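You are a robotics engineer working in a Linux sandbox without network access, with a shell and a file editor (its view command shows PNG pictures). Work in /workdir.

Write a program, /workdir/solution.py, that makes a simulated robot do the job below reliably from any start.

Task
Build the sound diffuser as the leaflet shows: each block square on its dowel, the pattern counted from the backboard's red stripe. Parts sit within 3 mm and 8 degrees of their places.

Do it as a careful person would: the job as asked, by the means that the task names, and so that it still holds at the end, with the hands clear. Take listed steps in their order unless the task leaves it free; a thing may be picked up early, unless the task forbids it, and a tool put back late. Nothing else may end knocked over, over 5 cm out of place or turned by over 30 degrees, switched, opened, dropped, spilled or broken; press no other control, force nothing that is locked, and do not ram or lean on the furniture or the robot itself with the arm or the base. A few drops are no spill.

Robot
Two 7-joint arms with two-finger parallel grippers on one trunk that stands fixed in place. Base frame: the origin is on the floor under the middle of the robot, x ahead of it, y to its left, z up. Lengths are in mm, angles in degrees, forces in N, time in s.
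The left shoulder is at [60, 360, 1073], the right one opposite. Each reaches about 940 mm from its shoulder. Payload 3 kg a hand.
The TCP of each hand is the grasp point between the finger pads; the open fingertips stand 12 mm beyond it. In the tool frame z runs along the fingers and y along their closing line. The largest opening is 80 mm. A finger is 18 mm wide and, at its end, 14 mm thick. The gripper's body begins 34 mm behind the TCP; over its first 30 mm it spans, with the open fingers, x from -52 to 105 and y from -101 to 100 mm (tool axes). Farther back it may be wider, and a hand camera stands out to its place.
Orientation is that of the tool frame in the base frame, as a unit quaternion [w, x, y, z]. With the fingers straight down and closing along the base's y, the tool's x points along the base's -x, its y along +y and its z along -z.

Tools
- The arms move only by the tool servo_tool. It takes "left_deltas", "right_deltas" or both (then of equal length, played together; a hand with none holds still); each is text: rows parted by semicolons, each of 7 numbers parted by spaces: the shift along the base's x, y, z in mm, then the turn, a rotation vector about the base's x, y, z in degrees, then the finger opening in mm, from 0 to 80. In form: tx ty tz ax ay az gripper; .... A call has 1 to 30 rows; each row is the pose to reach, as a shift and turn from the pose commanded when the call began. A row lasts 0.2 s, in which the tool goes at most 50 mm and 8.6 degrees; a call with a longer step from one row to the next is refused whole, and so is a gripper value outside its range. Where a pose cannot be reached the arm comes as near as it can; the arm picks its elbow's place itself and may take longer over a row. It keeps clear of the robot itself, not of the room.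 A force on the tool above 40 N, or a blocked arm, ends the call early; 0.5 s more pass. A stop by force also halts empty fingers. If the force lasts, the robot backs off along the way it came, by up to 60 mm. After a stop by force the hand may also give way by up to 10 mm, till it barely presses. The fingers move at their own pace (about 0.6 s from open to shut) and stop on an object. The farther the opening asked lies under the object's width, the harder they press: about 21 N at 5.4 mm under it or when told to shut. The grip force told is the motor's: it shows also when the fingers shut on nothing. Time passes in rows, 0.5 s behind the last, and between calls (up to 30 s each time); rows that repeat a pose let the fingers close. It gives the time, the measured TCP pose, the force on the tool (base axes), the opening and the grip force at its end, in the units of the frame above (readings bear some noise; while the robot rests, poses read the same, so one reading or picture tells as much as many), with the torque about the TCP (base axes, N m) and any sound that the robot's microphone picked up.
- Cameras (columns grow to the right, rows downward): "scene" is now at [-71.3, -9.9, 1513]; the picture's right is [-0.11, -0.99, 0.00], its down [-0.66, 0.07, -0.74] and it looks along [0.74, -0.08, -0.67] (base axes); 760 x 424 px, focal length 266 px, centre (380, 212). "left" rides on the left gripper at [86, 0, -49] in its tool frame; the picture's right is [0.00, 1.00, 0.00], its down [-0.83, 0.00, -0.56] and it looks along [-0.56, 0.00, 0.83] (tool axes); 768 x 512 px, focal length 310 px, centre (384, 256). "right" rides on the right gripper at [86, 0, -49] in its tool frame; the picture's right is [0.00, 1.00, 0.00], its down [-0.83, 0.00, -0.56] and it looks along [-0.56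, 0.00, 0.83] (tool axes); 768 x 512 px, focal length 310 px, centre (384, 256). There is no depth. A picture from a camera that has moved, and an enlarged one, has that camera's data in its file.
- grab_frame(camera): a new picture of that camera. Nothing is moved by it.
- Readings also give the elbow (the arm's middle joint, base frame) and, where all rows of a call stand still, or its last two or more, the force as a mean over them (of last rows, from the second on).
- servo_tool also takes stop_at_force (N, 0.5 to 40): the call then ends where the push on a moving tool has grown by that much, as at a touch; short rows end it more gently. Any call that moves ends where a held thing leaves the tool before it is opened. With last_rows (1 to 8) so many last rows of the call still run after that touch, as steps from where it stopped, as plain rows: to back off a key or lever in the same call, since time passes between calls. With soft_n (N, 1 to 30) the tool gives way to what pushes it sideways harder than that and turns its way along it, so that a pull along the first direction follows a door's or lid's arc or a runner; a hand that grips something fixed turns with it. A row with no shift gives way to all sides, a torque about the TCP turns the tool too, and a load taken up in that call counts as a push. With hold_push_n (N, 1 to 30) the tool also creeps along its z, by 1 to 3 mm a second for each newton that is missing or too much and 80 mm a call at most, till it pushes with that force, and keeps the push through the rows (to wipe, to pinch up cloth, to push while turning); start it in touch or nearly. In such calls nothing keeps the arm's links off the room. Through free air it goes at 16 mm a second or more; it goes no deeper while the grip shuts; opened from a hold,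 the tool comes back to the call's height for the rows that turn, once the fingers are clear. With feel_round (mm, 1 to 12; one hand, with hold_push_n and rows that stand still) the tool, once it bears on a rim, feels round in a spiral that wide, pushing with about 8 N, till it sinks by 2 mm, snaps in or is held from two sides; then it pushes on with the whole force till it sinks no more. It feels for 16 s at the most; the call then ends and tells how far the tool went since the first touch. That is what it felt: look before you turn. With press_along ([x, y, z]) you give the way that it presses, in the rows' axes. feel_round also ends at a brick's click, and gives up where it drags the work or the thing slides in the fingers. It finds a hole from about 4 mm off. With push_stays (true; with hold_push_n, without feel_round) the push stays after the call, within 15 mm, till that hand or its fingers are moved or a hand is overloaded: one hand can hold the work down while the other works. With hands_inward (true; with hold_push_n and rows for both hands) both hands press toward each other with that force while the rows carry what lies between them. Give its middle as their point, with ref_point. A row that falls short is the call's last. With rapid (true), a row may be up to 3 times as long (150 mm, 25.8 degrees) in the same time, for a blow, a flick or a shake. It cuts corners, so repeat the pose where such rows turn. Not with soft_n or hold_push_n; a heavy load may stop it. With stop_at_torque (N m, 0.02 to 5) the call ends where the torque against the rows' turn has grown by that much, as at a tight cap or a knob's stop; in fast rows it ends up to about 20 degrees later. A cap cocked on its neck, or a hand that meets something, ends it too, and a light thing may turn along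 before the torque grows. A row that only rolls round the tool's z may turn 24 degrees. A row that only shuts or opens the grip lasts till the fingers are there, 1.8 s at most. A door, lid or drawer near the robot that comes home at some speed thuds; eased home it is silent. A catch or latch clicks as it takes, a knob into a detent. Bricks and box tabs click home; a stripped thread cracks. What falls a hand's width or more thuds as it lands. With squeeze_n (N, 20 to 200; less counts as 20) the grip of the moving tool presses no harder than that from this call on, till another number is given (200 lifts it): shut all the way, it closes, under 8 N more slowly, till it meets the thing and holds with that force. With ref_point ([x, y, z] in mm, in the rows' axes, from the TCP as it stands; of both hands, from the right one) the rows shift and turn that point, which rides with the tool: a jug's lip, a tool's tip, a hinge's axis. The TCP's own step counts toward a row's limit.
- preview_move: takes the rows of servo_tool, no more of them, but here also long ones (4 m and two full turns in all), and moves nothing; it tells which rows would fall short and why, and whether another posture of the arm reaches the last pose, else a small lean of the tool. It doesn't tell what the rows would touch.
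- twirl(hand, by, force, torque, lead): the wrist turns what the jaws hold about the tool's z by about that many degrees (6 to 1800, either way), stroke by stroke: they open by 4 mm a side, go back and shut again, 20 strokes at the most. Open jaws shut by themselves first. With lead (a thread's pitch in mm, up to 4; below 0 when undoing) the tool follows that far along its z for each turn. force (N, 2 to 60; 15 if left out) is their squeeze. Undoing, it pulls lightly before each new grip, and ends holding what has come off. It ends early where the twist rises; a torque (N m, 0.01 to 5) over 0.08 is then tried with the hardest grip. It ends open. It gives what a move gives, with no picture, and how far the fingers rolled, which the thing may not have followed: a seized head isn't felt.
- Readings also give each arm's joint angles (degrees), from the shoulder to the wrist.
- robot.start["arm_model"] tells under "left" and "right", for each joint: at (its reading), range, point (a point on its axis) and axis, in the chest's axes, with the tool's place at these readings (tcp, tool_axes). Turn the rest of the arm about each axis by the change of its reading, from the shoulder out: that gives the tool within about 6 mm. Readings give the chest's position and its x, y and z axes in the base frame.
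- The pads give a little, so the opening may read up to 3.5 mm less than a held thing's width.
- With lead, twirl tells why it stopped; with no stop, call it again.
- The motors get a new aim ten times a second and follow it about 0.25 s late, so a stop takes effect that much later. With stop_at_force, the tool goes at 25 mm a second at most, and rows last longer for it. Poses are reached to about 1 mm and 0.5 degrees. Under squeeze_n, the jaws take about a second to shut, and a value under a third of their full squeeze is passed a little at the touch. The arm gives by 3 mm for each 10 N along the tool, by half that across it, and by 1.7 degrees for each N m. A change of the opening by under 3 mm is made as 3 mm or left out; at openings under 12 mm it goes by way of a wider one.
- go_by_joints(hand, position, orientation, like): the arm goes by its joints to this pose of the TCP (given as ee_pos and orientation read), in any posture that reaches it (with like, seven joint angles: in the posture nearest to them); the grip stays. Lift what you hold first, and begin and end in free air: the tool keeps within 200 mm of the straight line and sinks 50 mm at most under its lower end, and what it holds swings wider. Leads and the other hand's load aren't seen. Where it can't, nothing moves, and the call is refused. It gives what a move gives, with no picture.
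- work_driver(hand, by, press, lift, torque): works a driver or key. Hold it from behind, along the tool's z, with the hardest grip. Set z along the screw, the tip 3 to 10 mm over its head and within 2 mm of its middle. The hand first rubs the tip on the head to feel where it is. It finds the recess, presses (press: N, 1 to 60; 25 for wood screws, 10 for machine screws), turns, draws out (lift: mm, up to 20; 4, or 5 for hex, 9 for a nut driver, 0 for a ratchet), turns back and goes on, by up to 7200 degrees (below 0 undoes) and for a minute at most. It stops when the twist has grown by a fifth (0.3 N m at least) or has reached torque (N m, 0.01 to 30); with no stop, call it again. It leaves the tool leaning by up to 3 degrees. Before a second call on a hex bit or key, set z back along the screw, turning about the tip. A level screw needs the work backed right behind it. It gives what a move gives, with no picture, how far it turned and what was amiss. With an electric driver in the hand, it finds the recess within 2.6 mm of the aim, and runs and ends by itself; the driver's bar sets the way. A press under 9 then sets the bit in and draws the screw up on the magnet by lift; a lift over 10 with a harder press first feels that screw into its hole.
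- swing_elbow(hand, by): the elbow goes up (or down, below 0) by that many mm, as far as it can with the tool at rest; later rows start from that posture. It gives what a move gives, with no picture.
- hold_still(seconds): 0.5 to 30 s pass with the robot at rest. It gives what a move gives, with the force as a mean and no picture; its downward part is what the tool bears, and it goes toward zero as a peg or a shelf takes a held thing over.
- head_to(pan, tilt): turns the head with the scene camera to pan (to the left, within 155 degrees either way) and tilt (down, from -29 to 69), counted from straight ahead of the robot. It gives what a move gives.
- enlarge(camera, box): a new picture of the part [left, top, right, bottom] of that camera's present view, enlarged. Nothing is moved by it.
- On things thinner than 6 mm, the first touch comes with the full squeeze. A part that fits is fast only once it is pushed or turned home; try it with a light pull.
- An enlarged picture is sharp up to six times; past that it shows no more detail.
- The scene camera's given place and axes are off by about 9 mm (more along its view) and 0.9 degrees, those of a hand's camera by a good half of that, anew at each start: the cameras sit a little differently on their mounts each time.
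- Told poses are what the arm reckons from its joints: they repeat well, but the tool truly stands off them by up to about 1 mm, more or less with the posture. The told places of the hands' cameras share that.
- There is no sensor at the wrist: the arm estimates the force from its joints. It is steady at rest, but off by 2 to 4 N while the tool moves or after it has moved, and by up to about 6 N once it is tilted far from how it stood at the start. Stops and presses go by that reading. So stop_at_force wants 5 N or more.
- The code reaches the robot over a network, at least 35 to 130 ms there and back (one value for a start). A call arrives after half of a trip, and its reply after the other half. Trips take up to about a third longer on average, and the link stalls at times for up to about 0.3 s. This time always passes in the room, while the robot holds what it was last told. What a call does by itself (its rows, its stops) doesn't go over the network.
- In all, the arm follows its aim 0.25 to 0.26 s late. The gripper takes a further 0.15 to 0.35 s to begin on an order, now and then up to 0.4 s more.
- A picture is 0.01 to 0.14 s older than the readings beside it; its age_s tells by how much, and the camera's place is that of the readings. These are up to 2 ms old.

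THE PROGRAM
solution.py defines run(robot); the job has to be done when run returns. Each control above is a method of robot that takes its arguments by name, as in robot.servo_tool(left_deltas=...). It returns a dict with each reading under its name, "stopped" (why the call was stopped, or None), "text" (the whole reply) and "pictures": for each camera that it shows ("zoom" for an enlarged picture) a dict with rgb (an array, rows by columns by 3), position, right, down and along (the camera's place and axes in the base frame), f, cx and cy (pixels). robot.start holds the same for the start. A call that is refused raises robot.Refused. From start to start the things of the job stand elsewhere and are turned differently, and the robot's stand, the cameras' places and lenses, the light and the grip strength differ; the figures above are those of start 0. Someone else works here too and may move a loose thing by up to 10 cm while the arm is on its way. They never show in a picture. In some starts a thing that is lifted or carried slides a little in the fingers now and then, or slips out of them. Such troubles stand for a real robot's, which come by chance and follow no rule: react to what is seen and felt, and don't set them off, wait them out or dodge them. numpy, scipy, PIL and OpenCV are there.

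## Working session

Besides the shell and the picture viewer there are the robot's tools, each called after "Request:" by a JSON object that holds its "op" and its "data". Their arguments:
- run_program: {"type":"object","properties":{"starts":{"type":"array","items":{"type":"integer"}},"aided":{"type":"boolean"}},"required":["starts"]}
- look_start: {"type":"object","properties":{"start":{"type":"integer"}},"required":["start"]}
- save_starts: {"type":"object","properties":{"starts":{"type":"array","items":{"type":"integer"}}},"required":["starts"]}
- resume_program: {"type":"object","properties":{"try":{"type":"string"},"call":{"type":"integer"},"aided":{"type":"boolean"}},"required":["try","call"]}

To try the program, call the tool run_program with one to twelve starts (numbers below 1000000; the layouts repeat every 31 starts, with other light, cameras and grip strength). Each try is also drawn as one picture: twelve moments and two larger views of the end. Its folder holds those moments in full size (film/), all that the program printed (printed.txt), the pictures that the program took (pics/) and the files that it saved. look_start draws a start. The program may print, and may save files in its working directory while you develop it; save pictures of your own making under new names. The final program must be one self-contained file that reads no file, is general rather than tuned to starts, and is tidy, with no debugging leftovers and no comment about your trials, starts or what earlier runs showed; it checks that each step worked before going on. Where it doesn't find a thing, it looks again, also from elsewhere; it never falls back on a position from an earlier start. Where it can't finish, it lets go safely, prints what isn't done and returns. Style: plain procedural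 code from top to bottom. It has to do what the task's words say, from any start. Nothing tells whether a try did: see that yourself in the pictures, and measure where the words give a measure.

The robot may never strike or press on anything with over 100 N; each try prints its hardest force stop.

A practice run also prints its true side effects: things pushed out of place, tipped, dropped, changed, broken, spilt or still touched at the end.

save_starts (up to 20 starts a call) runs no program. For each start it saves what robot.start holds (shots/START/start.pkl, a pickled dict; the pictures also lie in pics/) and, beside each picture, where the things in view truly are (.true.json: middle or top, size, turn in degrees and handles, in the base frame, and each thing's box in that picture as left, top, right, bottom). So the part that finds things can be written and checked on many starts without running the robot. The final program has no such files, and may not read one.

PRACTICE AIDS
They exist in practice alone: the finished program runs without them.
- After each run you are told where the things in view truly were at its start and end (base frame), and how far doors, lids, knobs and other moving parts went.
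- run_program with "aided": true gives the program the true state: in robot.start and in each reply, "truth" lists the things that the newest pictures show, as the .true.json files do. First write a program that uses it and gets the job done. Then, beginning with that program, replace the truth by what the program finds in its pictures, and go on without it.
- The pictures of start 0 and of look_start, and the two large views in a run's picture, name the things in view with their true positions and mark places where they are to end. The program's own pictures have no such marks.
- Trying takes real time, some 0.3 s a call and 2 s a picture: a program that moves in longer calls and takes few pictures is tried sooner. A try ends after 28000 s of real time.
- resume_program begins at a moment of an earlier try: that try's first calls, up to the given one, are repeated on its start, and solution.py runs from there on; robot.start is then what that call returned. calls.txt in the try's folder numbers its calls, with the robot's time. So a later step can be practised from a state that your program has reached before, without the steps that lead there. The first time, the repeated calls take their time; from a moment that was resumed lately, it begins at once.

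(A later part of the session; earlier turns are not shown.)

Request:
{"op": "run_program", "data": {"starts": [225,231,232,233,234,235,236,237,238,239,240,241], "aided": true}}

```text
start 225: the program ran to its end; ended at 1342 s after 668 calls; force stops 0; side effects: none; picture: runs/024_start225/film.png
truly, at the start (base frame, mm): dowel backboard middle [761.0, 21.0, 756.0], turned -82.0 degrees; low block middle [813.0, 187.0, 755.0], turned -106.0 degrees; low block middle [704.0, 271.0, 764.0], turned -90.0 degrees; low block middle [667.0, -144.0, 755.0], turned -19.0 degrees; low block middle [704.0, -289.0, 764.0], turned -94.0 degrees; short block middle [598.0, 43.0, 767.0], turned 4.0 degrees; short block middle [704.0, 349.0, 776.0], turned -91.0 degrees; short block middle [689.0, -379.0, 767.0], turned 27.0 degrees; short block middle [704.0, -211.0, 776.0], turned -93.0 degrees; medium block middle [782.0, 349.0, 789.0], turned -86.0 degrees; medium block middle [620.0, 180.0, 780.0], turned -171.0 degrees; medium block middle [772.0, -206.0, 789.0], turned -169.0 degrees; medium block middle [942.0, -212.0, 780.0], turned 21.0 degrees; tall block middle [782.0, 271.0, 801.0], turned -91.0 degrees; tall block middle [623.0, 288.0, 801.0], turned -126.0 degrees; tall block middle [782.0, -289.0, 801.0], turned -85.0 degrees
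truly, at the end (base frame, mm): dowel backboard middle [759.0, 20.0, 756.0], turned -82.0 degrees; low block middle [782.0, 92.0, 773.0], turned -81.0 degrees; low block middle [743.0, 41.0, 773.0], turned 8.0 degrees; low block middle [847.0, -37.0, 773.0], turned 8.0 degrees; low block middle [705.0, -10.0, 773.0], turned -82.0 degrees; short block middle [834.0, 53.0, 785.0], turned -82.0 degrees; short block middle [692.0, 80.0, 785.0], turned 98.0 degrees; short block middle [795.0, 2.0, 785.0], turned 8.0 degrees; short block middle [756.0, -50.0, 785.0], turned -172.0 degrees; medium block middle [711.0, -56.0, 798.0], turned -172.0 degrees; medium block middle [789.0, 47.0, 798.0], turned -82.0 degrees; medium block middle [840.0, 8.0, 798.0], turned -82.0 degrees; medium block middle [737.0, 86.0, 798.0], turned 8.0 degrees; tall block middle [827.0, 99.0, 810.0], turned 8.0 degrees; tall block middle [750.0, -5.0, 810.0], turned -172.0 degrees; tall block middle [698.0, 34.0, 810.0], turned -82.0 degrees
1342s sim, 1696s real, 16 placed; 114:DROP low [747, 83, 910] | 251:DROP sho [758, -51, 903] | 290:DROP sho [812, 331, 930] | 344:DROP sho [757, -58, 873] | 668:The diffuser is built.

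start 231: the program ran to its end; ended at 1511 s after 754 calls; force stops 0; side effects: none; picture: runs/024_start231/film.png
truly, at the start (base frame, mm): dowel backboard middle [753.0, 26.0, 756.0], turned -92.0 degrees; low block middle [798.0, 179.0, 755.0], turned -146.0 degrees; low block middle [704.0, 271.0, 764.0], turned -90.0 degrees; low block middle [798.0, -123.0, 755.0], turned 180.0 degrees; low block middle [704.0, -289.0, 764.0], turned -94.0 degrees; short block middle [590.0, 148.0, 767.0], turned 76.0 degrees; short block middle [704.0, 349.0, 776.0], turned -91.0 degrees; short block middle [613.0, -323.0, 776.0], turned -122.0 degrees; short block middle [704.0, -211.0, 776.0], turned -93.0 degrees; medium block middle [782.0, 349.0, 789.0], turned -86.0 degrees; medium block middle [943.0, 368.0, 780.0], turned 121.0 degrees; medium block middle [782.0, -211.0, 789.0], turned -86.0 degrees; medium block middle [946.0, -259.0, 780.0], turned -68.0 degrees; tall block middle [782.0, 271.0, 801.0], turned -91.0 degrees; tall block middle [913.0, 82.0, 792.0], turned -77.0 degrees; tall block middle [772.0, -274.0, 801.0], turned 13.0 degrees
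truly, at the end (base frame, mm): dowel backboard middle [749.0, 24.0, 756.0], turned -91.0 degrees; low block middle [827.0, -46.0, 773.0], turned -90.0 degrees; low block middle [783.0, 92.0, 773.0], turned 178.0 degrees; low block middle [736.0, 47.0, 773.0], turned -91.0 degrees; low block middle [690.0, 2.0, 773.0], turned -90.0 degrees; short block middle [691.0, 93.0, 785.0], turned 0.0 degrees; short block middle [828.0, 46.0, 785.0], turned 179.0 degrees; short block middle [735.0, -44.0, 785.0], turned 89.0 degrees; medium block middle [827.0, 0.0, 798.0], turned 179.0 degrees; medium block middle [689.0, -44.0, 798.0], turned 0.0 degrees; medium block middle [782.0, 46.0, 798.0], turned -1.0 degrees; medium block middle [737.0, 92.0, 798.0], turned -91.0 degrees; tall block middle [691.0, 48.0, 810.0], turned 89.0 degrees; tall block middle [828.0, 91.0, 810.0], turned -1.0 degrees; tall block middle [781.0, -45.0, 810.0], turned -91.0 degrees; tall block middle [736.0, 1.0, 810.0], turned 90.0 degrees
1511s sim, 1888s real, 16 placed; 175:DROP sho [711, 106, 868] | 236:DROP sho [669, -270, 910] | 275:DROP sho [763, -128, 912] | 431:DROP tal [759, 396, 955] | 754:The diffuser is built.

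start 232: the program ran to its end; ended at 1434 s after 750 calls; force stops 0; side effects: none; picture: runs/024_start232/film.png
truly, at the start (base frame, mm): dowel backboard middle [759.0, 11.0, 756.0], turned -156.0 degrees; low block middle [875.0, 196.0, 755.0], turned 14.0 degrees; low block middle [700.0, 277.0, 764.0], turned -89.0 degrees; low block middle [584.0, 98.0, 755.0], turned 176.0 degrees; low block middle [703.0, -282.0, 764.0], turned -92.0 degrees; short block middle [596.0, 227.0, 774.0], turned 129.0 degrees; short block middle [700.0, 355.0, 776.0], turned -91.0 degrees; short block middle [585.0, -142.0, 767.0], turned -2.0 degrees; short block middle [641.0, -223.0, 776.0], turned 7.0 degrees; medium block middle [765.0, 381.0, 789.0], turned 58.0 degrees; medium block middle [951.0, 325.0, 780.0], turned -32.0 degrees; medium block middle [778.0, -202.0, 789.0], turned -84.0 degrees; medium block middle [864.0, -236.0, 789.0], turned 138.0 degrees; tall block middle [783.0, 286.0, 801.0], turned -42.0 degrees; tall block middle [634.0, 357.0, 801.0], turned 74.0 degrees; tall block middle [781.0, -280.0, 801.0], turned -83.0 degrees
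truly, at the end (base frame, mm): dowel backboard middle [760.0, 12.0, 756.0], turned -156.0 degrees; low block middle [775.0, 33.0, 773.0], turned -66.0 degrees; low block middle [715.0, 56.0, 773.0], turned -66.0 degrees; low block middle [835.0, 10.0, 773.0], turned -66.0 degrees; low block middle [729.0, -87.0, 773.0], turned -156.0 degrees; short block middle [798.0, 93.0, 785.0], turned 113.0 degrees; short block middle [692.0, -4.0, 785.0], turned -156.0 degrees; short block middle [813.0, -50.0, 785.0], turned -66.0 degrees; short block middle [752.0, -27.0, 785.0], turned 114.0 degrees; medium block middle [817.0, 52.0, 798.0], turned 23.0 degrees; medium block middle [673.0, 37.0, 798.0], turned -66.0 degrees; medium block middle [794.0, -9.0, 798.0], turned 25.0 degrees; medium block middle [771.0, -69.0, 798.0], turned 114.0 degrees; tall block middle [710.0, -46.0, 810.0], turned -66.0 degrees; tall block middle [757.0, 74.0, 810.0], turned 114.0 degrees; tall block middle [734.0, 15.0, 810.0], turned 24.0 degrees
1434s sim, 1769s real, 16 placed; 41:DROP low [802, 26, 847] | 156:DROP low [717, -256, 914] | 274:DROP sho [770, -308, 932] | 356:DROP sho [764, -284, 931] | 460:the right arm was stopped: stopped in row 4 (right hand): the held thi | 518:the right arm was stopped: stopped in row 4 (right hand): the held thi | 644:the left arm was stopped: stopped in row 4 (left hand): the held thing | 750:The diffuser is built.

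start 233: the program ran to its end; ended at 1173 s after 602 calls; force stops 0; side effects: none; picture: runs/024_start233/film.png
truly, at the start (base frame, mm): dowel backboard middle [743.0, 30.0, 756.0], turned -90.0 degrees; low block middle [846.0, 188.0, 755.0], turned 131.0 degrees; low block middle [704.0, 271.0, 764.0], turned -90.0 degrees; low block middle [590.0, -10.0, 755.0], turned 68.0 degrees; low block middle [704.0, -322.0, 764.0], turned -25.0 degrees; short block middle [588.0, 124.0, 767.0], turned 72.0 degrees; short block middle [704.0, 349.0, 776.0], turned -91.0 degrees; short block middle [604.0, -122.0, 767.0], turned -123.0 degrees; short block middle [642.0, -206.0, 776.0], turned 94.0 degrees; medium block middle [793.0, 339.0, 789.0], turned -139.0 degrees; medium block middle [934.0, 468.0, 780.0], turned -14.0 degrees; medium block middle [782.0, -211.0, 789.0], turned -86.0 degrees; medium block middle [885.0, -371.0, 772.0], turned -90.0 degrees; tall block middle [782.0, 271.0, 801.0], turned -91.0 degrees; tall block middle [622.0, 484.0, 792.0], turned 78.0 degrees; tall block middle [782.0, -289.0, 801.0], turned -85.0 degrees
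truly, at the end (base frame, mm): dowel backboard middle [741.0, 30.0, 756.0], turned -90.0 degrees; low block middle [683.0, 7.0, 773.0], turned 90.0 degrees; low block middle [775.0, 98.0, 773.0], turned -180.0 degrees; low block middle [729.0, 53.0, 773.0], turned -91.0 degrees; low block middle [820.0, -39.0, 773.0], turned -90.0 degrees; short block middle [683.0, 98.0, 785.0], turned 89.0 degrees; short block middle [820.0, 52.0, 785.0], turned -90.0 degrees; short block middle [728.0, -39.0, 785.0], turned 90.0 degrees; medium block middle [775.0, 52.0, 798.0], turned 90.0 degrees; medium block middle [729.0, 98.0, 798.0], turned 0.0 degrees; medium block middle [819.0, 6.0, 798.0], turned 0.0 degrees; medium block middle [683.0, -38.0, 798.0], turned -1.0 degrees; tall block middle [820.0, 98.0, 810.0], turned -1.0 degrees; tall block middle [729.0, 7.0, 810.0], turned 89.0 degrees; tall block middle [774.0, -39.0, 810.0], turned 0.0 degrees; tall block middle [684.0, 53.0, 810.0], turned -91.0 degrees
1173s sim, 1532s real, 16 placed; 62:DROP low [762, 99, 838] | 117:DROP low [775, 98, 914] | 216:DROP tal [660, 354, 956] | 458:DROP tal [711, 393, 982] | 602:The diffuser is built.

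start 234: the program ran to its end; ended at 1291 s after 582 calls; force stops 1, the hardest at 40 N; side effects: none; picture: runs/024_start234/film.png
truly, at the start (base frame, mm): dowel backboard middle [785.0, 6.0, 756.0], turned -31.0 degrees; low block middle [943.0, 450.0, 755.0], turned 38.0 degrees; low block middle [704.0, 271.0, 764.0], turned -90.0 degrees; low block middle [582.0, -126.0, 755.0], turned 87.0 degrees; low block middle [695.0, -286.0, 764.0], turned -97.0 degrees; short block middle [666.0, 493.0, 767.0], turned 96.0 degrees; short block middle [704.0, 349.0, 776.0], turned -91.0 degrees; short block middle [582.0, 37.0, 767.0], turned -14.0 degrees; short block middle [698.0, -208.0, 776.0], turned -96.0 degrees; medium block middle [774.0, 364.0, 789.0], turned 97.0 degrees; medium block middle [949.0, 312.0, 780.0], turned 94.0 degrees; medium block middle [776.0, -211.0, 789.0], turned -88.0 degrees; medium block middle [637.0, -371.0, 780.0], turned -121.0 degrees; tall block middle [788.0, 281.0, 801.0], turned 1.0 degrees; tall block middle [755.0, 196.0, 792.0], turned 9.0 degrees; tall block middle [773.0, -289.0, 801.0], turned -88.0 degrees
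truly, at the end (base frame, mm): dowel backboard middle [784.0, 4.0, 756.0], turned -31.0 degrees; low block middle [742.0, 68.0, 773.0], turned 148.0 degrees; low block middle [758.0, 5.0, 773.0], turned -121.0 degrees; low block middle [882.0, 37.0, 773.0], turned 54.0 degrees; low block middle [773.0, -58.0, 773.0], turned -120.0 degrees; short block middle [914.0, 103.0, 762.0], turned -161.0 degrees; short block middle [944.0, 159.0, 762.0], turned -144.0 degrees; short block middle [836.0, -42.0, 785.0], turned -31.0 degrees; short block middle [895.0, -198.0, 762.0], turned -177.0 degrees; medium block middle [755.0, 554.0, 780.0], turned 150.0 degrees; medium block middle [661.0, 121.0, 780.0], turned -180.0 degrees; medium block middle [759.0, -218.0, 789.0], turned -88.0 degrees; medium block middle [659.0, -551.0, 780.0], turned -150.0 degrees; tall block middle [788.0, 281.0, 801.0], turned 1.0 degrees; tall block middle [755.0, 196.0, 792.0], turned 9.0 degrees; tall block middle [722.0, -486.0, 792.0], turned -150.0 degrees
1291s sim, 1587s real, 5 placed; 47:the short block is not where it was | 178:DROP sho [784, 26, 939] | 310:DROP sho [829, 157, 931] | 348:DROP sho [823, -26, 918] | 582:Not done: these dowels (row from the stripe, column) have no block: [(

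start 235: the program ran to its end; ended at 973 s after 478 calls; force stops 0; side effects: diffuser low on the floor; picture: runs/024_start235/film.png
truly, at the start (base frame, mm): dowel backboard middle [743.0, 30.0, 756.0], turned -90.0 degrees; low block middle [851.0, 180.0, 755.0], turned -86.0 degrees; low block middle [704.0, 271.0, 764.0], turned -90.0 degrees; low block middle [572.0, 6.0, 755.0], turned 12.0 degrees; low block middle [704.0, -289.0, 764.0], turned -94.0 degrees; short block middle [598.0, 377.0, 776.0], turned -115.0 degrees; short block middle [704.0, 349.0, 776.0], turned -91.0 degrees; short block middle [568.0, -278.0, 772.0], turned -97.0 degrees; short block middle [645.0, -218.0, 776.0], turned 152.0 degrees; medium block middle [782.0, 349.0, 789.0], turned -86.0 degrees; medium block middle [932.0, 448.0, 780.0], turned -70.0 degrees; medium block middle [782.0, -211.0, 789.0], turned -86.0 degrees; medium block middle [733.0, -117.0, 780.0], turned 39.0 degrees; tall block middle [782.0, 271.0, 801.0], turned -91.0 degrees; tall block middle [933.0, 114.0, 792.0], turned -168.0 degrees; tall block middle [749.0, -385.0, 762.0], turned 153.0 degrees
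truly, at the end (base frame, mm): dowel backboard middle [742.0, 28.0, 756.0], turned -90.0 degrees; low block middle [730.0, 51.0, 773.0], turned 0.0 degrees; low block middle [420.0, -2.0, 15.0], turned -48.0 degrees; low block middle [821.0, -40.0, 773.0], turned 90.0 degrees; low block middle [775.0, 97.0, 773.0], turned 180.0 degrees; short block middle [598.0, 377.0, 776.0], turned -115.0 degrees; short block middle [787.0, 545.0, 767.0], turned -120.0 degrees; short block middle [568.0, -278.0, 772.0], turned -97.0 degrees; short block middle [645.0, -218.0, 776.0], turned 152.0 degrees; medium block middle [782.0, 349.0, 789.0], turned -86.0 degrees; medium block middle [932.0, 448.0, 780.0], turned -70.0 degrees; medium block middle [782.0, -211.0, 789.0], turned -86.0 degrees; medium block middle [733.0, -117.0, 780.0], turned 39.0 degrees; tall block middle [782.0, 271.0, 801.0], turned -91.0 degrees; tall block middle [660.0, 545.0, 792.0], turned -90.0 degrees; tall block middle [749.0, -385.0, 762.0], turned 153.0 degrees
973s sim, 1251s real, 3 placed; 119:DROP low [729, 51, 912] | 149:only 15 blocks are in sight | 178:only 15 blocks are in sight | 216:the left arm was stopped: stopped in row 3 (left hand): the held thing | 269:no low block can be brought to its dowel | 301:only 15 blocks are in sight | 329:only 15 blocks are in sight | 359:no low block can be brought to its dowel | 389:no low block can be brought to its dowel | 419:no low block can be brought to its dowel | 449:no low block can be brought to its dowel | 478:no low block can be brought to its dowel | 478:Not done: these dowels (row from the stripe, column) have no block: [(

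start 236: the program ran to its end; ended at 1252 s after 643 calls; force stops 0; side effects: none; picture: runs/024_start236/film.png
truly, at the start (base frame, mm): dowel backboard middle [743.0, 30.0, 756.0], turned -90.0 degrees; low block middle [608.0, 285.0, 764.0], turned 128.0 degrees; low block middle [713.0, 272.0, 764.0], turned -88.0 degrees; low block middle [589.0, 87.0, 755.0], turned 82.0 degrees; low block middle [704.0, -289.0, 764.0], turned -94.0 degrees; short block middle [880.0, 286.0, 776.0], turned 4.0 degrees; short block middle [710.0, 350.0, 776.0], turned -89.0 degrees; short block middle [691.0, -476.0, 767.0], turned -36.0 degrees; short block middle [704.0, -211.0, 776.0], turned -93.0 degrees; medium block middle [792.0, 438.0, 762.0], turned -5.0 degrees; medium block middle [846.0, 177.0, 780.0], turned -58.0 degrees; medium block middle [782.0, -211.0, 789.0], turned -86.0 degrees; medium block middle [883.0, -255.0, 789.0], turned 6.0 degrees; tall block middle [791.0, 275.0, 801.0], turned -88.0 degrees; tall block middle [910.0, 88.0, 792.0], turned -93.0 degrees; tall block middle [787.0, -312.0, 801.0], turned 25.0 degrees
truly, at the end (base frame, mm): dowel backboard middle [740.0, 30.0, 756.0], turned -90.0 degrees; low block middle [773.0, 98.0, 773.0], turned 4.0 degrees; low block middle [728.0, 53.0, 773.0], turned 180.0 degrees; low block middle [819.0, -39.0, 773.0], turned 90.0 degrees; low block middle [682.0, 7.0, 773.0], turned 0.0 degrees; short block middle [727.0, -39.0, 785.0], turned -90.0 degrees; short block middle [819.0, 52.0, 785.0], turned 0.0 degrees; short block middle [773.0, 7.0, 785.0], turned 90.0 degrees; short block middle [682.0, 98.0, 785.0], turned -91.0 degrees; medium block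 middle [682.0, -39.0, 798.0], turned -90.0 degrees; medium block middle [819.0, 7.0, 798.0], turned -1.0 degrees; medium block middle [773.0, 52.0, 798.0], turned 180.0 degrees; medium block middle [727.0, 98.0, 798.0], turned 0.0 degrees; tall block middle [682.0, 52.0, 810.0], turned 179.0 degrees; tall block middle [819.0, 98.0, 810.0], turned -90.0 degrees; tall block middle [727.0, 7.0, 810.0], turned 90.0 degrees
1252s sim, 1608s real, 16 placed; 153:DROP sho [723, 37, 906] | 476:DROP tal [728, 163, 989] | 546:the tall block has its hole at the other end | 643:The diffuser is built.

start 237: the program ran to its end; ended at 1267 s after 644 calls; force stops 0; side effects: none; picture: runs/024_start237/film.png
truly, at the start (base frame, mm): dowel backboard middle [743.0, -20.0, 756.0], turned -90.0 degrees; low block middle [808.0, 138.0, 755.0], turned -84.0 degrees; low block middle [704.0, 221.0, 764.0], turned -90.0 degrees; low block middle [594.0, -154.0, 755.0], turned -9.0 degrees; low block middle [704.0, -339.0, 764.0], turned -94.0 degrees; short block middle [789.0, 397.0, 767.0], turned -13.0 degrees; short block middle [704.0, 299.0, 776.0], turned -91.0 degrees; short block middle [718.0, -457.0, 767.0], turned -66.0 degrees; short block middle [704.0, -261.0, 776.0], turned -93.0 degrees; medium block middle [782.0, 299.0, 789.0], turned -86.0 degrees; medium block middle [912.0, 79.0, 780.0], turned -51.0 degrees; medium block middle [782.0, -261.0, 789.0], turned -86.0 degrees; medium block middle [917.0, -101.0, 780.0], turned 157.0 degrees; tall block middle [766.0, 236.0, 801.0], turned 81.0 degrees; tall block middle [604.0, 195.0, 801.0], turned 8.0 degrees; tall block middle [782.0, -339.0, 801.0], turned -85.0 degrees
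truly, at the end (base frame, mm): dowel backboard middle [744.0, -21.0, 756.0], turned -90.0 degrees; low block middle [777.0, 48.0, 773.0], turned 0.0 degrees; low block middle [685.0, -43.0, 773.0], turned 0.0 degrees; low block middle [822.0, -89.0, 773.0], turned 90.0 degrees; low block middle [731.0, 2.0, 773.0], turned -90.0 degrees; short block middle [685.0, 48.0, 785.0], turned 0.0 degrees; short block middle [731.0, -89.0, 785.0], turned 90.0 degrees; short block middle [777.0, -44.0, 785.0], turned 180.0 degrees; short block middle [822.0, 2.0, 785.0], turned 0.0 degrees; medium block middle [731.0, 48.0, 798.0], turned -90.0 degrees; medium block middle [777.0, 2.0, 798.0], turned 90.0 degrees; medium block middle [822.0, -44.0, 798.0], turned -91.0 degrees; medium block middle [685.0, -89.0, 798.0], turned 90.0 degrees; tall block middle [685.0, 2.0, 810.0], turned 90.0 degrees; tall block middle [822.0, 47.0, 810.0], turned -90.0 degrees; tall block middle [731.0, -43.0, 810.0], turned 0.0 degrees
1267s sim, 1632s real, 16 placed; 138:DROP tal [760, 262, 957] | 214:DROP sho [680, 357, 898] | 255:DROP tal [683, 451, 957] | 313:DROP low [704, 162, 848] | 644:The diffuser is built.

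start 238: the program ran to its end; ended at 1046 s after 532 calls; force stops 0; side effects: none; picture: runs/024_start238/film.png
truly, at the start (base frame, mm): dowel backboard middle [780.0, -43.0, 756.0], turned -92.0 degrees; low block middle [615.0, 158.0, 764.0], turned 8.0 degrees; low block middle [704.0, 171.0, 764.0], turned -90.0 degrees; low block middle [722.0, -486.0, 755.0], turned -52.0 degrees; low block middle [704.0, -389.0, 764.0], turned -94.0 degrees; short block middle [863.0, 158.0, 776.0], turned 0.0 degrees; short block middle [704.0, 249.0, 776.0], turned -91.0 degrees; short block middle [868.0, -316.0, 776.0], turned -44.0 degrees; short block middle [704.0, -311.0, 776.0], turned -93.0 degrees; medium block middle [782.0, 249.0, 789.0], turned -86.0 degrees; medium block middle [862.0, 350.0, 780.0], turned -4.0 degrees; medium block middle [782.0, -311.0, 789.0], turned -86.0 degrees; medium block middle [765.0, -199.0, 780.0], turned 123.0 degrees; tall block middle [774.0, 160.0, 801.0], turned 107.0 degrees; tall block middle [726.0, 380.0, 792.0], turned 148.0 degrees; tall block middle [782.0, -389.0, 801.0], turned -85.0 degrees
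truly, at the end (base frame, mm): dowel backboard middle [781.0, -43.0, 756.0], turned -92.0 degrees; low block middle [817.0, 25.0, 773.0], turned -92.0 degrees; low block middle [723.0, -63.0, 773.0], turned 178.0 degrees; low block middle [857.0, -114.0, 773.0], turned -92.0 degrees; short block middle [766.0, -111.0, 785.0], turned -2.0 degrees; short block middle [725.0, 28.0, 785.0], turned 88.0 degrees; short block middle [860.0, -23.0, 785.0], turned 88.0 degrees; medium block middle [771.0, 26.0, 798.0], turned -2.0 degrees; medium block middle [721.0, -109.0, 798.0], turned -2.0 degrees; medium block middle [815.0, -21.0, 798.0], turned 88.0 degrees; medium block middle [859.0, -68.0, 798.0], turned 88.0 degrees; tall block middle [724.0, -18.0, 810.0], turned -2.0 degrees; tall block middle [862.0, 23.0, 810.0], turned 88.0 degrees; tall block middle [812.0, -112.0, 810.0], turned -92.0 degrees; tall block middle [768.0, -65.0, 810.0], turned 178.0 degrees
1046s sim, 1390s real, 16 placed; 149:the short block is not where it was | 371:DROP tal [742, 346, 975] | 532:The diffuser is built.

start 239: the program ran to its end; ended at 1849 s after 894 calls; force stops 0; side effects: none; picture: runs/024_start239/film.png
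truly, at the start (base frame, mm): dowel backboard middle [748.0, 78.0, 756.0], turned -164.0 degrees; low block middle [944.0, 360.0, 755.0], turned 50.0 degrees; low block middle [704.0, 271.0, 764.0], turned -90.0 degrees; low block middle [630.0, -184.0, 764.0], turned 6.0 degrees; low block middle [704.0, -289.0, 764.0], turned -94.0 degrees; short block middle [617.0, 313.0, 776.0], turned -176.0 degrees; short block middle [704.0, 349.0, 776.0], turned -91.0 degrees; short block middle [737.0, -395.0, 767.0], turned 118.0 degrees; short block middle [704.0, -211.0, 776.0], turned -93.0 degrees; medium block middle [782.0, 349.0, 789.0], turned -86.0 degrees; medium block middle [923.0, 121.0, 780.0], turned 45.0 degrees; medium block middle [782.0, -211.0, 789.0], turned -86.0 degrees; medium block middle [835.0, -99.0, 780.0], turned -4.0 degrees; tall block middle [765.0, 287.0, 801.0], turned 103.0 degrees; tall block middle [778.0, 459.0, 792.0], turned -101.0 degrees; tall block middle [769.0, -310.0, 801.0], turned -11.0 degrees
truly, at the end (base frame, mm): dowel backboard middle [750.0, 79.0, 756.0], turned -165.0 degrees; low block middle [705.0, -15.0, 773.0], turned 15.0 degrees; low block middle [713.0, 129.0, 773.0], turned 106.0 degrees; low block middle [769.0, 97.0, 773.0], turned -75.0 degrees; short block middle [801.0, 153.0, 785.0], turned 105.0 degrees; short block middle [737.0, 41.0, 785.0], turned -75.0 degrees; short block middle [793.0, 9.0, 785.0], turned 105.0 degrees; short block middle [681.0, 73.0, 785.0], turned 15.0 degrees; medium block middle [670.0, 117.0, 798.0], turned 105.0 degrees; medium block middle [749.0, -3.0, 798.0], turned 15.0 degrees; medium block middle [813.0, 109.0, 798.0], turned 15.0 degrees; medium block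 middle [781.0, 53.0, 798.0], turned 15.0 degrees; tall block middle [837.0, 21.0, 810.0], turned -165.0 degrees; tall block middle [757.0, 141.0, 810.0], turned -165.0 degrees; tall block middle [725.0, 85.0, 810.0], turned -75.0 degrees; tall block middle [693.0, 29.0, 810.0], turned 15.0 degrees
1849s sim, 2288s real, 16 placed; 30:only 15 blocks are in sight | 68:DROP med [846, 404, 954] | 131:the medium block is not where it was | 172:DROP med [707, 440, 906] | 283:only 15 blocks are in sight | 380:DROP med [818, 466, 916] | 409:only 15 blocks are in sight | 555:DROP sho [736, 195, 931] | 605:the short block has its hole at the other end | 894:The diffuser is built.

start 240: the program ran to its end; ended at 1429 s after 708 calls; force stops 0; side effects: none; picture: runs/024_start240/film.png
truly, at the start (base frame, mm): dowel backboard middle [785.0, 168.0, 756.0], turned 96.0 degrees; low block middle [602.0, 350.0, 764.0], turned 6.0 degrees; low block middle [706.0, 368.0, 764.0], turned -89.0 degrees; low block middle [604.0, 16.0, 755.0], turned 141.0 degrees; low block middle [704.0, -189.0, 764.0], turned -94.0 degrees; short block middle [596.0, 243.0, 767.0], turned -131.0 degrees; short block middle [705.0, 446.0, 776.0], turned -91.0 degrees; short block middle [687.0, -280.0, 767.0], turned -124.0 degrees; short block middle [704.0, -111.0, 776.0], turned -93.0 degrees; medium block middle [783.0, 447.0, 789.0], turned -86.0 degrees; medium block middle [629.0, 457.0, 789.0], turned -91.0 degrees; medium block middle [782.0, -111.0, 789.0], turned -86.0 degrees; medium block middle [632.0, -164.0, 789.0], turned -54.0 degrees; tall block middle [784.0, 369.0, 801.0], turned -90.0 degrees; tall block middle [829.0, 586.0, 792.0],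 turned -68.0 degrees; tall block middle [786.0, -214.0, 801.0], turned 75.0 degrees
truly, at the end (base frame, mm): dowel backboard middle [783.0, 170.0, 756.0], turned 96.0 degrees; low block middle [758.0, 98.0, 773.0], turned -84.0 degrees; low block middle [798.0, 148.0, 773.0], turned -174.0 degrees; low block middle [839.0, 198.0, 773.0], turned 6.0 degrees; low block middle [698.0, 229.0, 773.0], turned 5.0 degrees; short block middle [848.0, 108.0, 785.0], turned -84.0 degrees; short block middle [748.0, 189.0, 785.0], turned -174.0 degrees; short block middle [707.0, 139.0, 785.0], turned 6.0 degrees; short block middle [789.0, 239.0, 785.0], turned 6.0 degrees; medium block middle [834.0, 244.0, 798.0], turned 6.0 degrees; medium block middle [802.0, 103.0, 798.0], turned -84.0 degrees; medium block middle [753.0, 144.0, 798.0], turned 6.0 degrees; medium block middle [703.0, 184.0, 798.0], turned 96.0 degrees; tall block middle [843.0, 154.0, 810.0], turned -84.0 degrees; tall block middle [743.0, 234.0, 810.0], turned -175.0 degrees; tall block middle [712.0, 94.0, 810.0], turned 6.0 degrees
1429s sim, 1791s real, 16 placed; 39:DROP low [814, 237, 840] | 79:DROP low [842, 198, 831] | 242:DROP low [732, -51, 905] | 317:the low block is not where it was | 503:DROP med [807, 383, 964] | 708:The diffuser is built.

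start 241: the program ran to its end; ended at 1473 s after 748 calls; force stops 0; side effects: none; picture: runs/024_start241/film.png
truly, at the start (base frame, mm): dowel backboard middle [759.0, 17.0, 756.0], turned -96.0 degrees; low block middle [839.0, 377.0, 755.0], turned 76.0 degrees; low block middle [704.0, 221.0, 764.0], turned -90.0 degrees; low block middle [788.0, -159.0, 755.0], turned -175.0 degrees; low block middle [697.0, -332.0, 764.0], turned -91.0 degrees; short block middle [567.0, 270.0, 772.0], turned -88.0 degrees; short block middle [704.0, 299.0, 776.0], turned -91.0 degrees; short block middle [883.0, -329.0, 776.0], turned -143.0 degrees; short block middle [644.0, -270.0, 776.0], turned 180.0 degrees; medium block middle [782.0, 299.0, 789.0], turned -86.0 degrees; medium block middle [944.0, 345.0, 780.0], turned 17.0 degrees; medium block middle [770.0, -250.0, 789.0], turned -83.0 degrees; medium block middle [742.0, -437.0, 780.0], turned 140.0 degrees; tall block middle [782.0, 221.0, 801.0], turned -91.0 degrees; tall block middle [935.0, 254.0, 792.0], turned -130.0 degrees; tall block middle [775.0, -328.0, 801.0], turned -82.0 degrees
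truly, at the end (base frame, mm): dowel backboard middle [757.0, 17.0, 756.0], turned -97.0 degrees; low block middle [697.0, 1.0, 773.0], turned 84.0 degrees; low block middle [798.0, 81.0, 773.0], turned -97.0 degrees; low block middle [828.0, -60.0, 773.0], turned -96.0 degrees; short block middle [838.0, 31.0, 785.0], turned 83.0 degrees; short block middle [707.0, 92.0, 785.0], turned 173.0 degrees; short block middle [737.0, -50.0, 785.0], turned -96.0 degrees; short block middle [787.0, -10.0, 785.0], turned -6.0 degrees; medium block middle [792.0, 36.0, 798.0], turned -7.0 degrees; medium block middle [691.0, -44.0, 798.0], turned 83.0 degrees; medium block middle [752.0, 86.0, 798.0], turned -6.0 degrees; medium block middle [832.0, -15.0, 798.0], turned -97.0 degrees; tall block middle [702.0, 47.0, 810.0], turned -97.0 degrees; tall block middle [742.0, -4.0, 810.0], turned 173.0 degrees; tall block middle [782.0, -55.0, 810.0], turned -6.0 degrees; tall block middle [843.0, 76.0, 810.0], turned -97.0 degrees
1473s sim, 1847s real, 16 placed; 119:DROP sho [690, 327, 946] | 176:the left arm was stopped: stopped in row 3 (left hand): the held thing | 232:DROP low [804, 222, 915] | 472:the left arm was stopped: stopped in row 11 (left hand): the held thin | 528:DROP med [671, 342, 936] | 644:DROP tal [749, 21, 989] | 748:The diffuser is built.
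```

```bash
cd /workdir && ls && wc -l src/*.py && cat build.sh && python summ.py 024_start234 | head -150
```

```text
__pycache__
base.py
build.sh
dev.py
held_cands.pkl
held_cands0.pkl
mk_slip.sh
ov.py
pics
reach.py
replay.py
runs
shots
solution.py
solution_clean_v4.py
src
src_v1
src_v2
src_v3
src_v4
start0
stats.py
stats2.py
summ.py
t1.py
t_222.py
t_230.py
t_274.py
t_acc.py
t_cal.py
t_col.py
t_drag.py
t_far.py
t_far2.py
t_final.py
t_flat.py
t_floor.py
t_h.py
t_held.py
t_held2.py
t_hole.py
t_ik.py
t_l2.py
t_l3.py
t_leaf.py
t_loop.py
t_mc.py
t_plan.py
t_re.py
t_rel.py
t_seat.py
t_sel.py
t_sel2.py
t_sel3.py
t_slip.py
t_strip.py
t_tmp.py
   87 src/p1_geom.py
   72 src/p2_arm.py
   48 src/p3_move.py
  262 src/p4_see.py
  418 src/p5_find.py
   66 src/p6_leaflet.py
  339 src/p7_plan.py
  265 src/p8_work.py
  181 src/p9_run.py
   40 src/t_collect.py
   14 src/t_drop.py
   12 src/t_inject.py
   75 src/t_log.py
 1879 total
#!/bin/sh
# usage: build.sh [dev]
cd /workdir; cat src/p[0-9]*.py > solution.py; [ "$1" = dev ] && cat src/t_log.py >> solution.py; python -m py_compile solution.py && wc -l solution.py
== 024_start234 15 moves 13 presses
  45 sho l (704,348)>[ 660 -102 766 ] 0/0: e19(0.00) !47 the short block is not where it was
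  94 low l (943,449)>[740 458 754 ] 45/45 sk-12: h40(0.78 4,2,3° e1)
  109 low l (582,-126)>(3, 3) 37/37: P(-0.3,-0.8,10) F(-1.5,-0.9,-2)
  166 sho r (622,309)>[ 724 -566 766 ] 37/37: !178 DROP sho [784, 26, 939] [survey 16/2]
  259 low r (696,-287)>(0, 2) 7/7: P(0.2,0.9,12) F(0.6,1.3,-6)
  299 sho l (666,493)>(2, 2) 22/22: !310 DROP sho [829, 157, 931] [survey 16/5]
  339 sho r (699,-209)>(2, 2) 29/29: !348 DROP sho [823, -26, 918] [survey 16/5] !380 turning ('right', array([ 938., -145.,  762.]), np.float64(130.9425378 [survey 16/5] !418 turning ('right', array([ 924., -168.,  762.]), np.float64(128.8078260 P(19.7,-87.6,7) [survey 16/5] !457 turning ('right', array([ 898., -151.,  762.]), np
```

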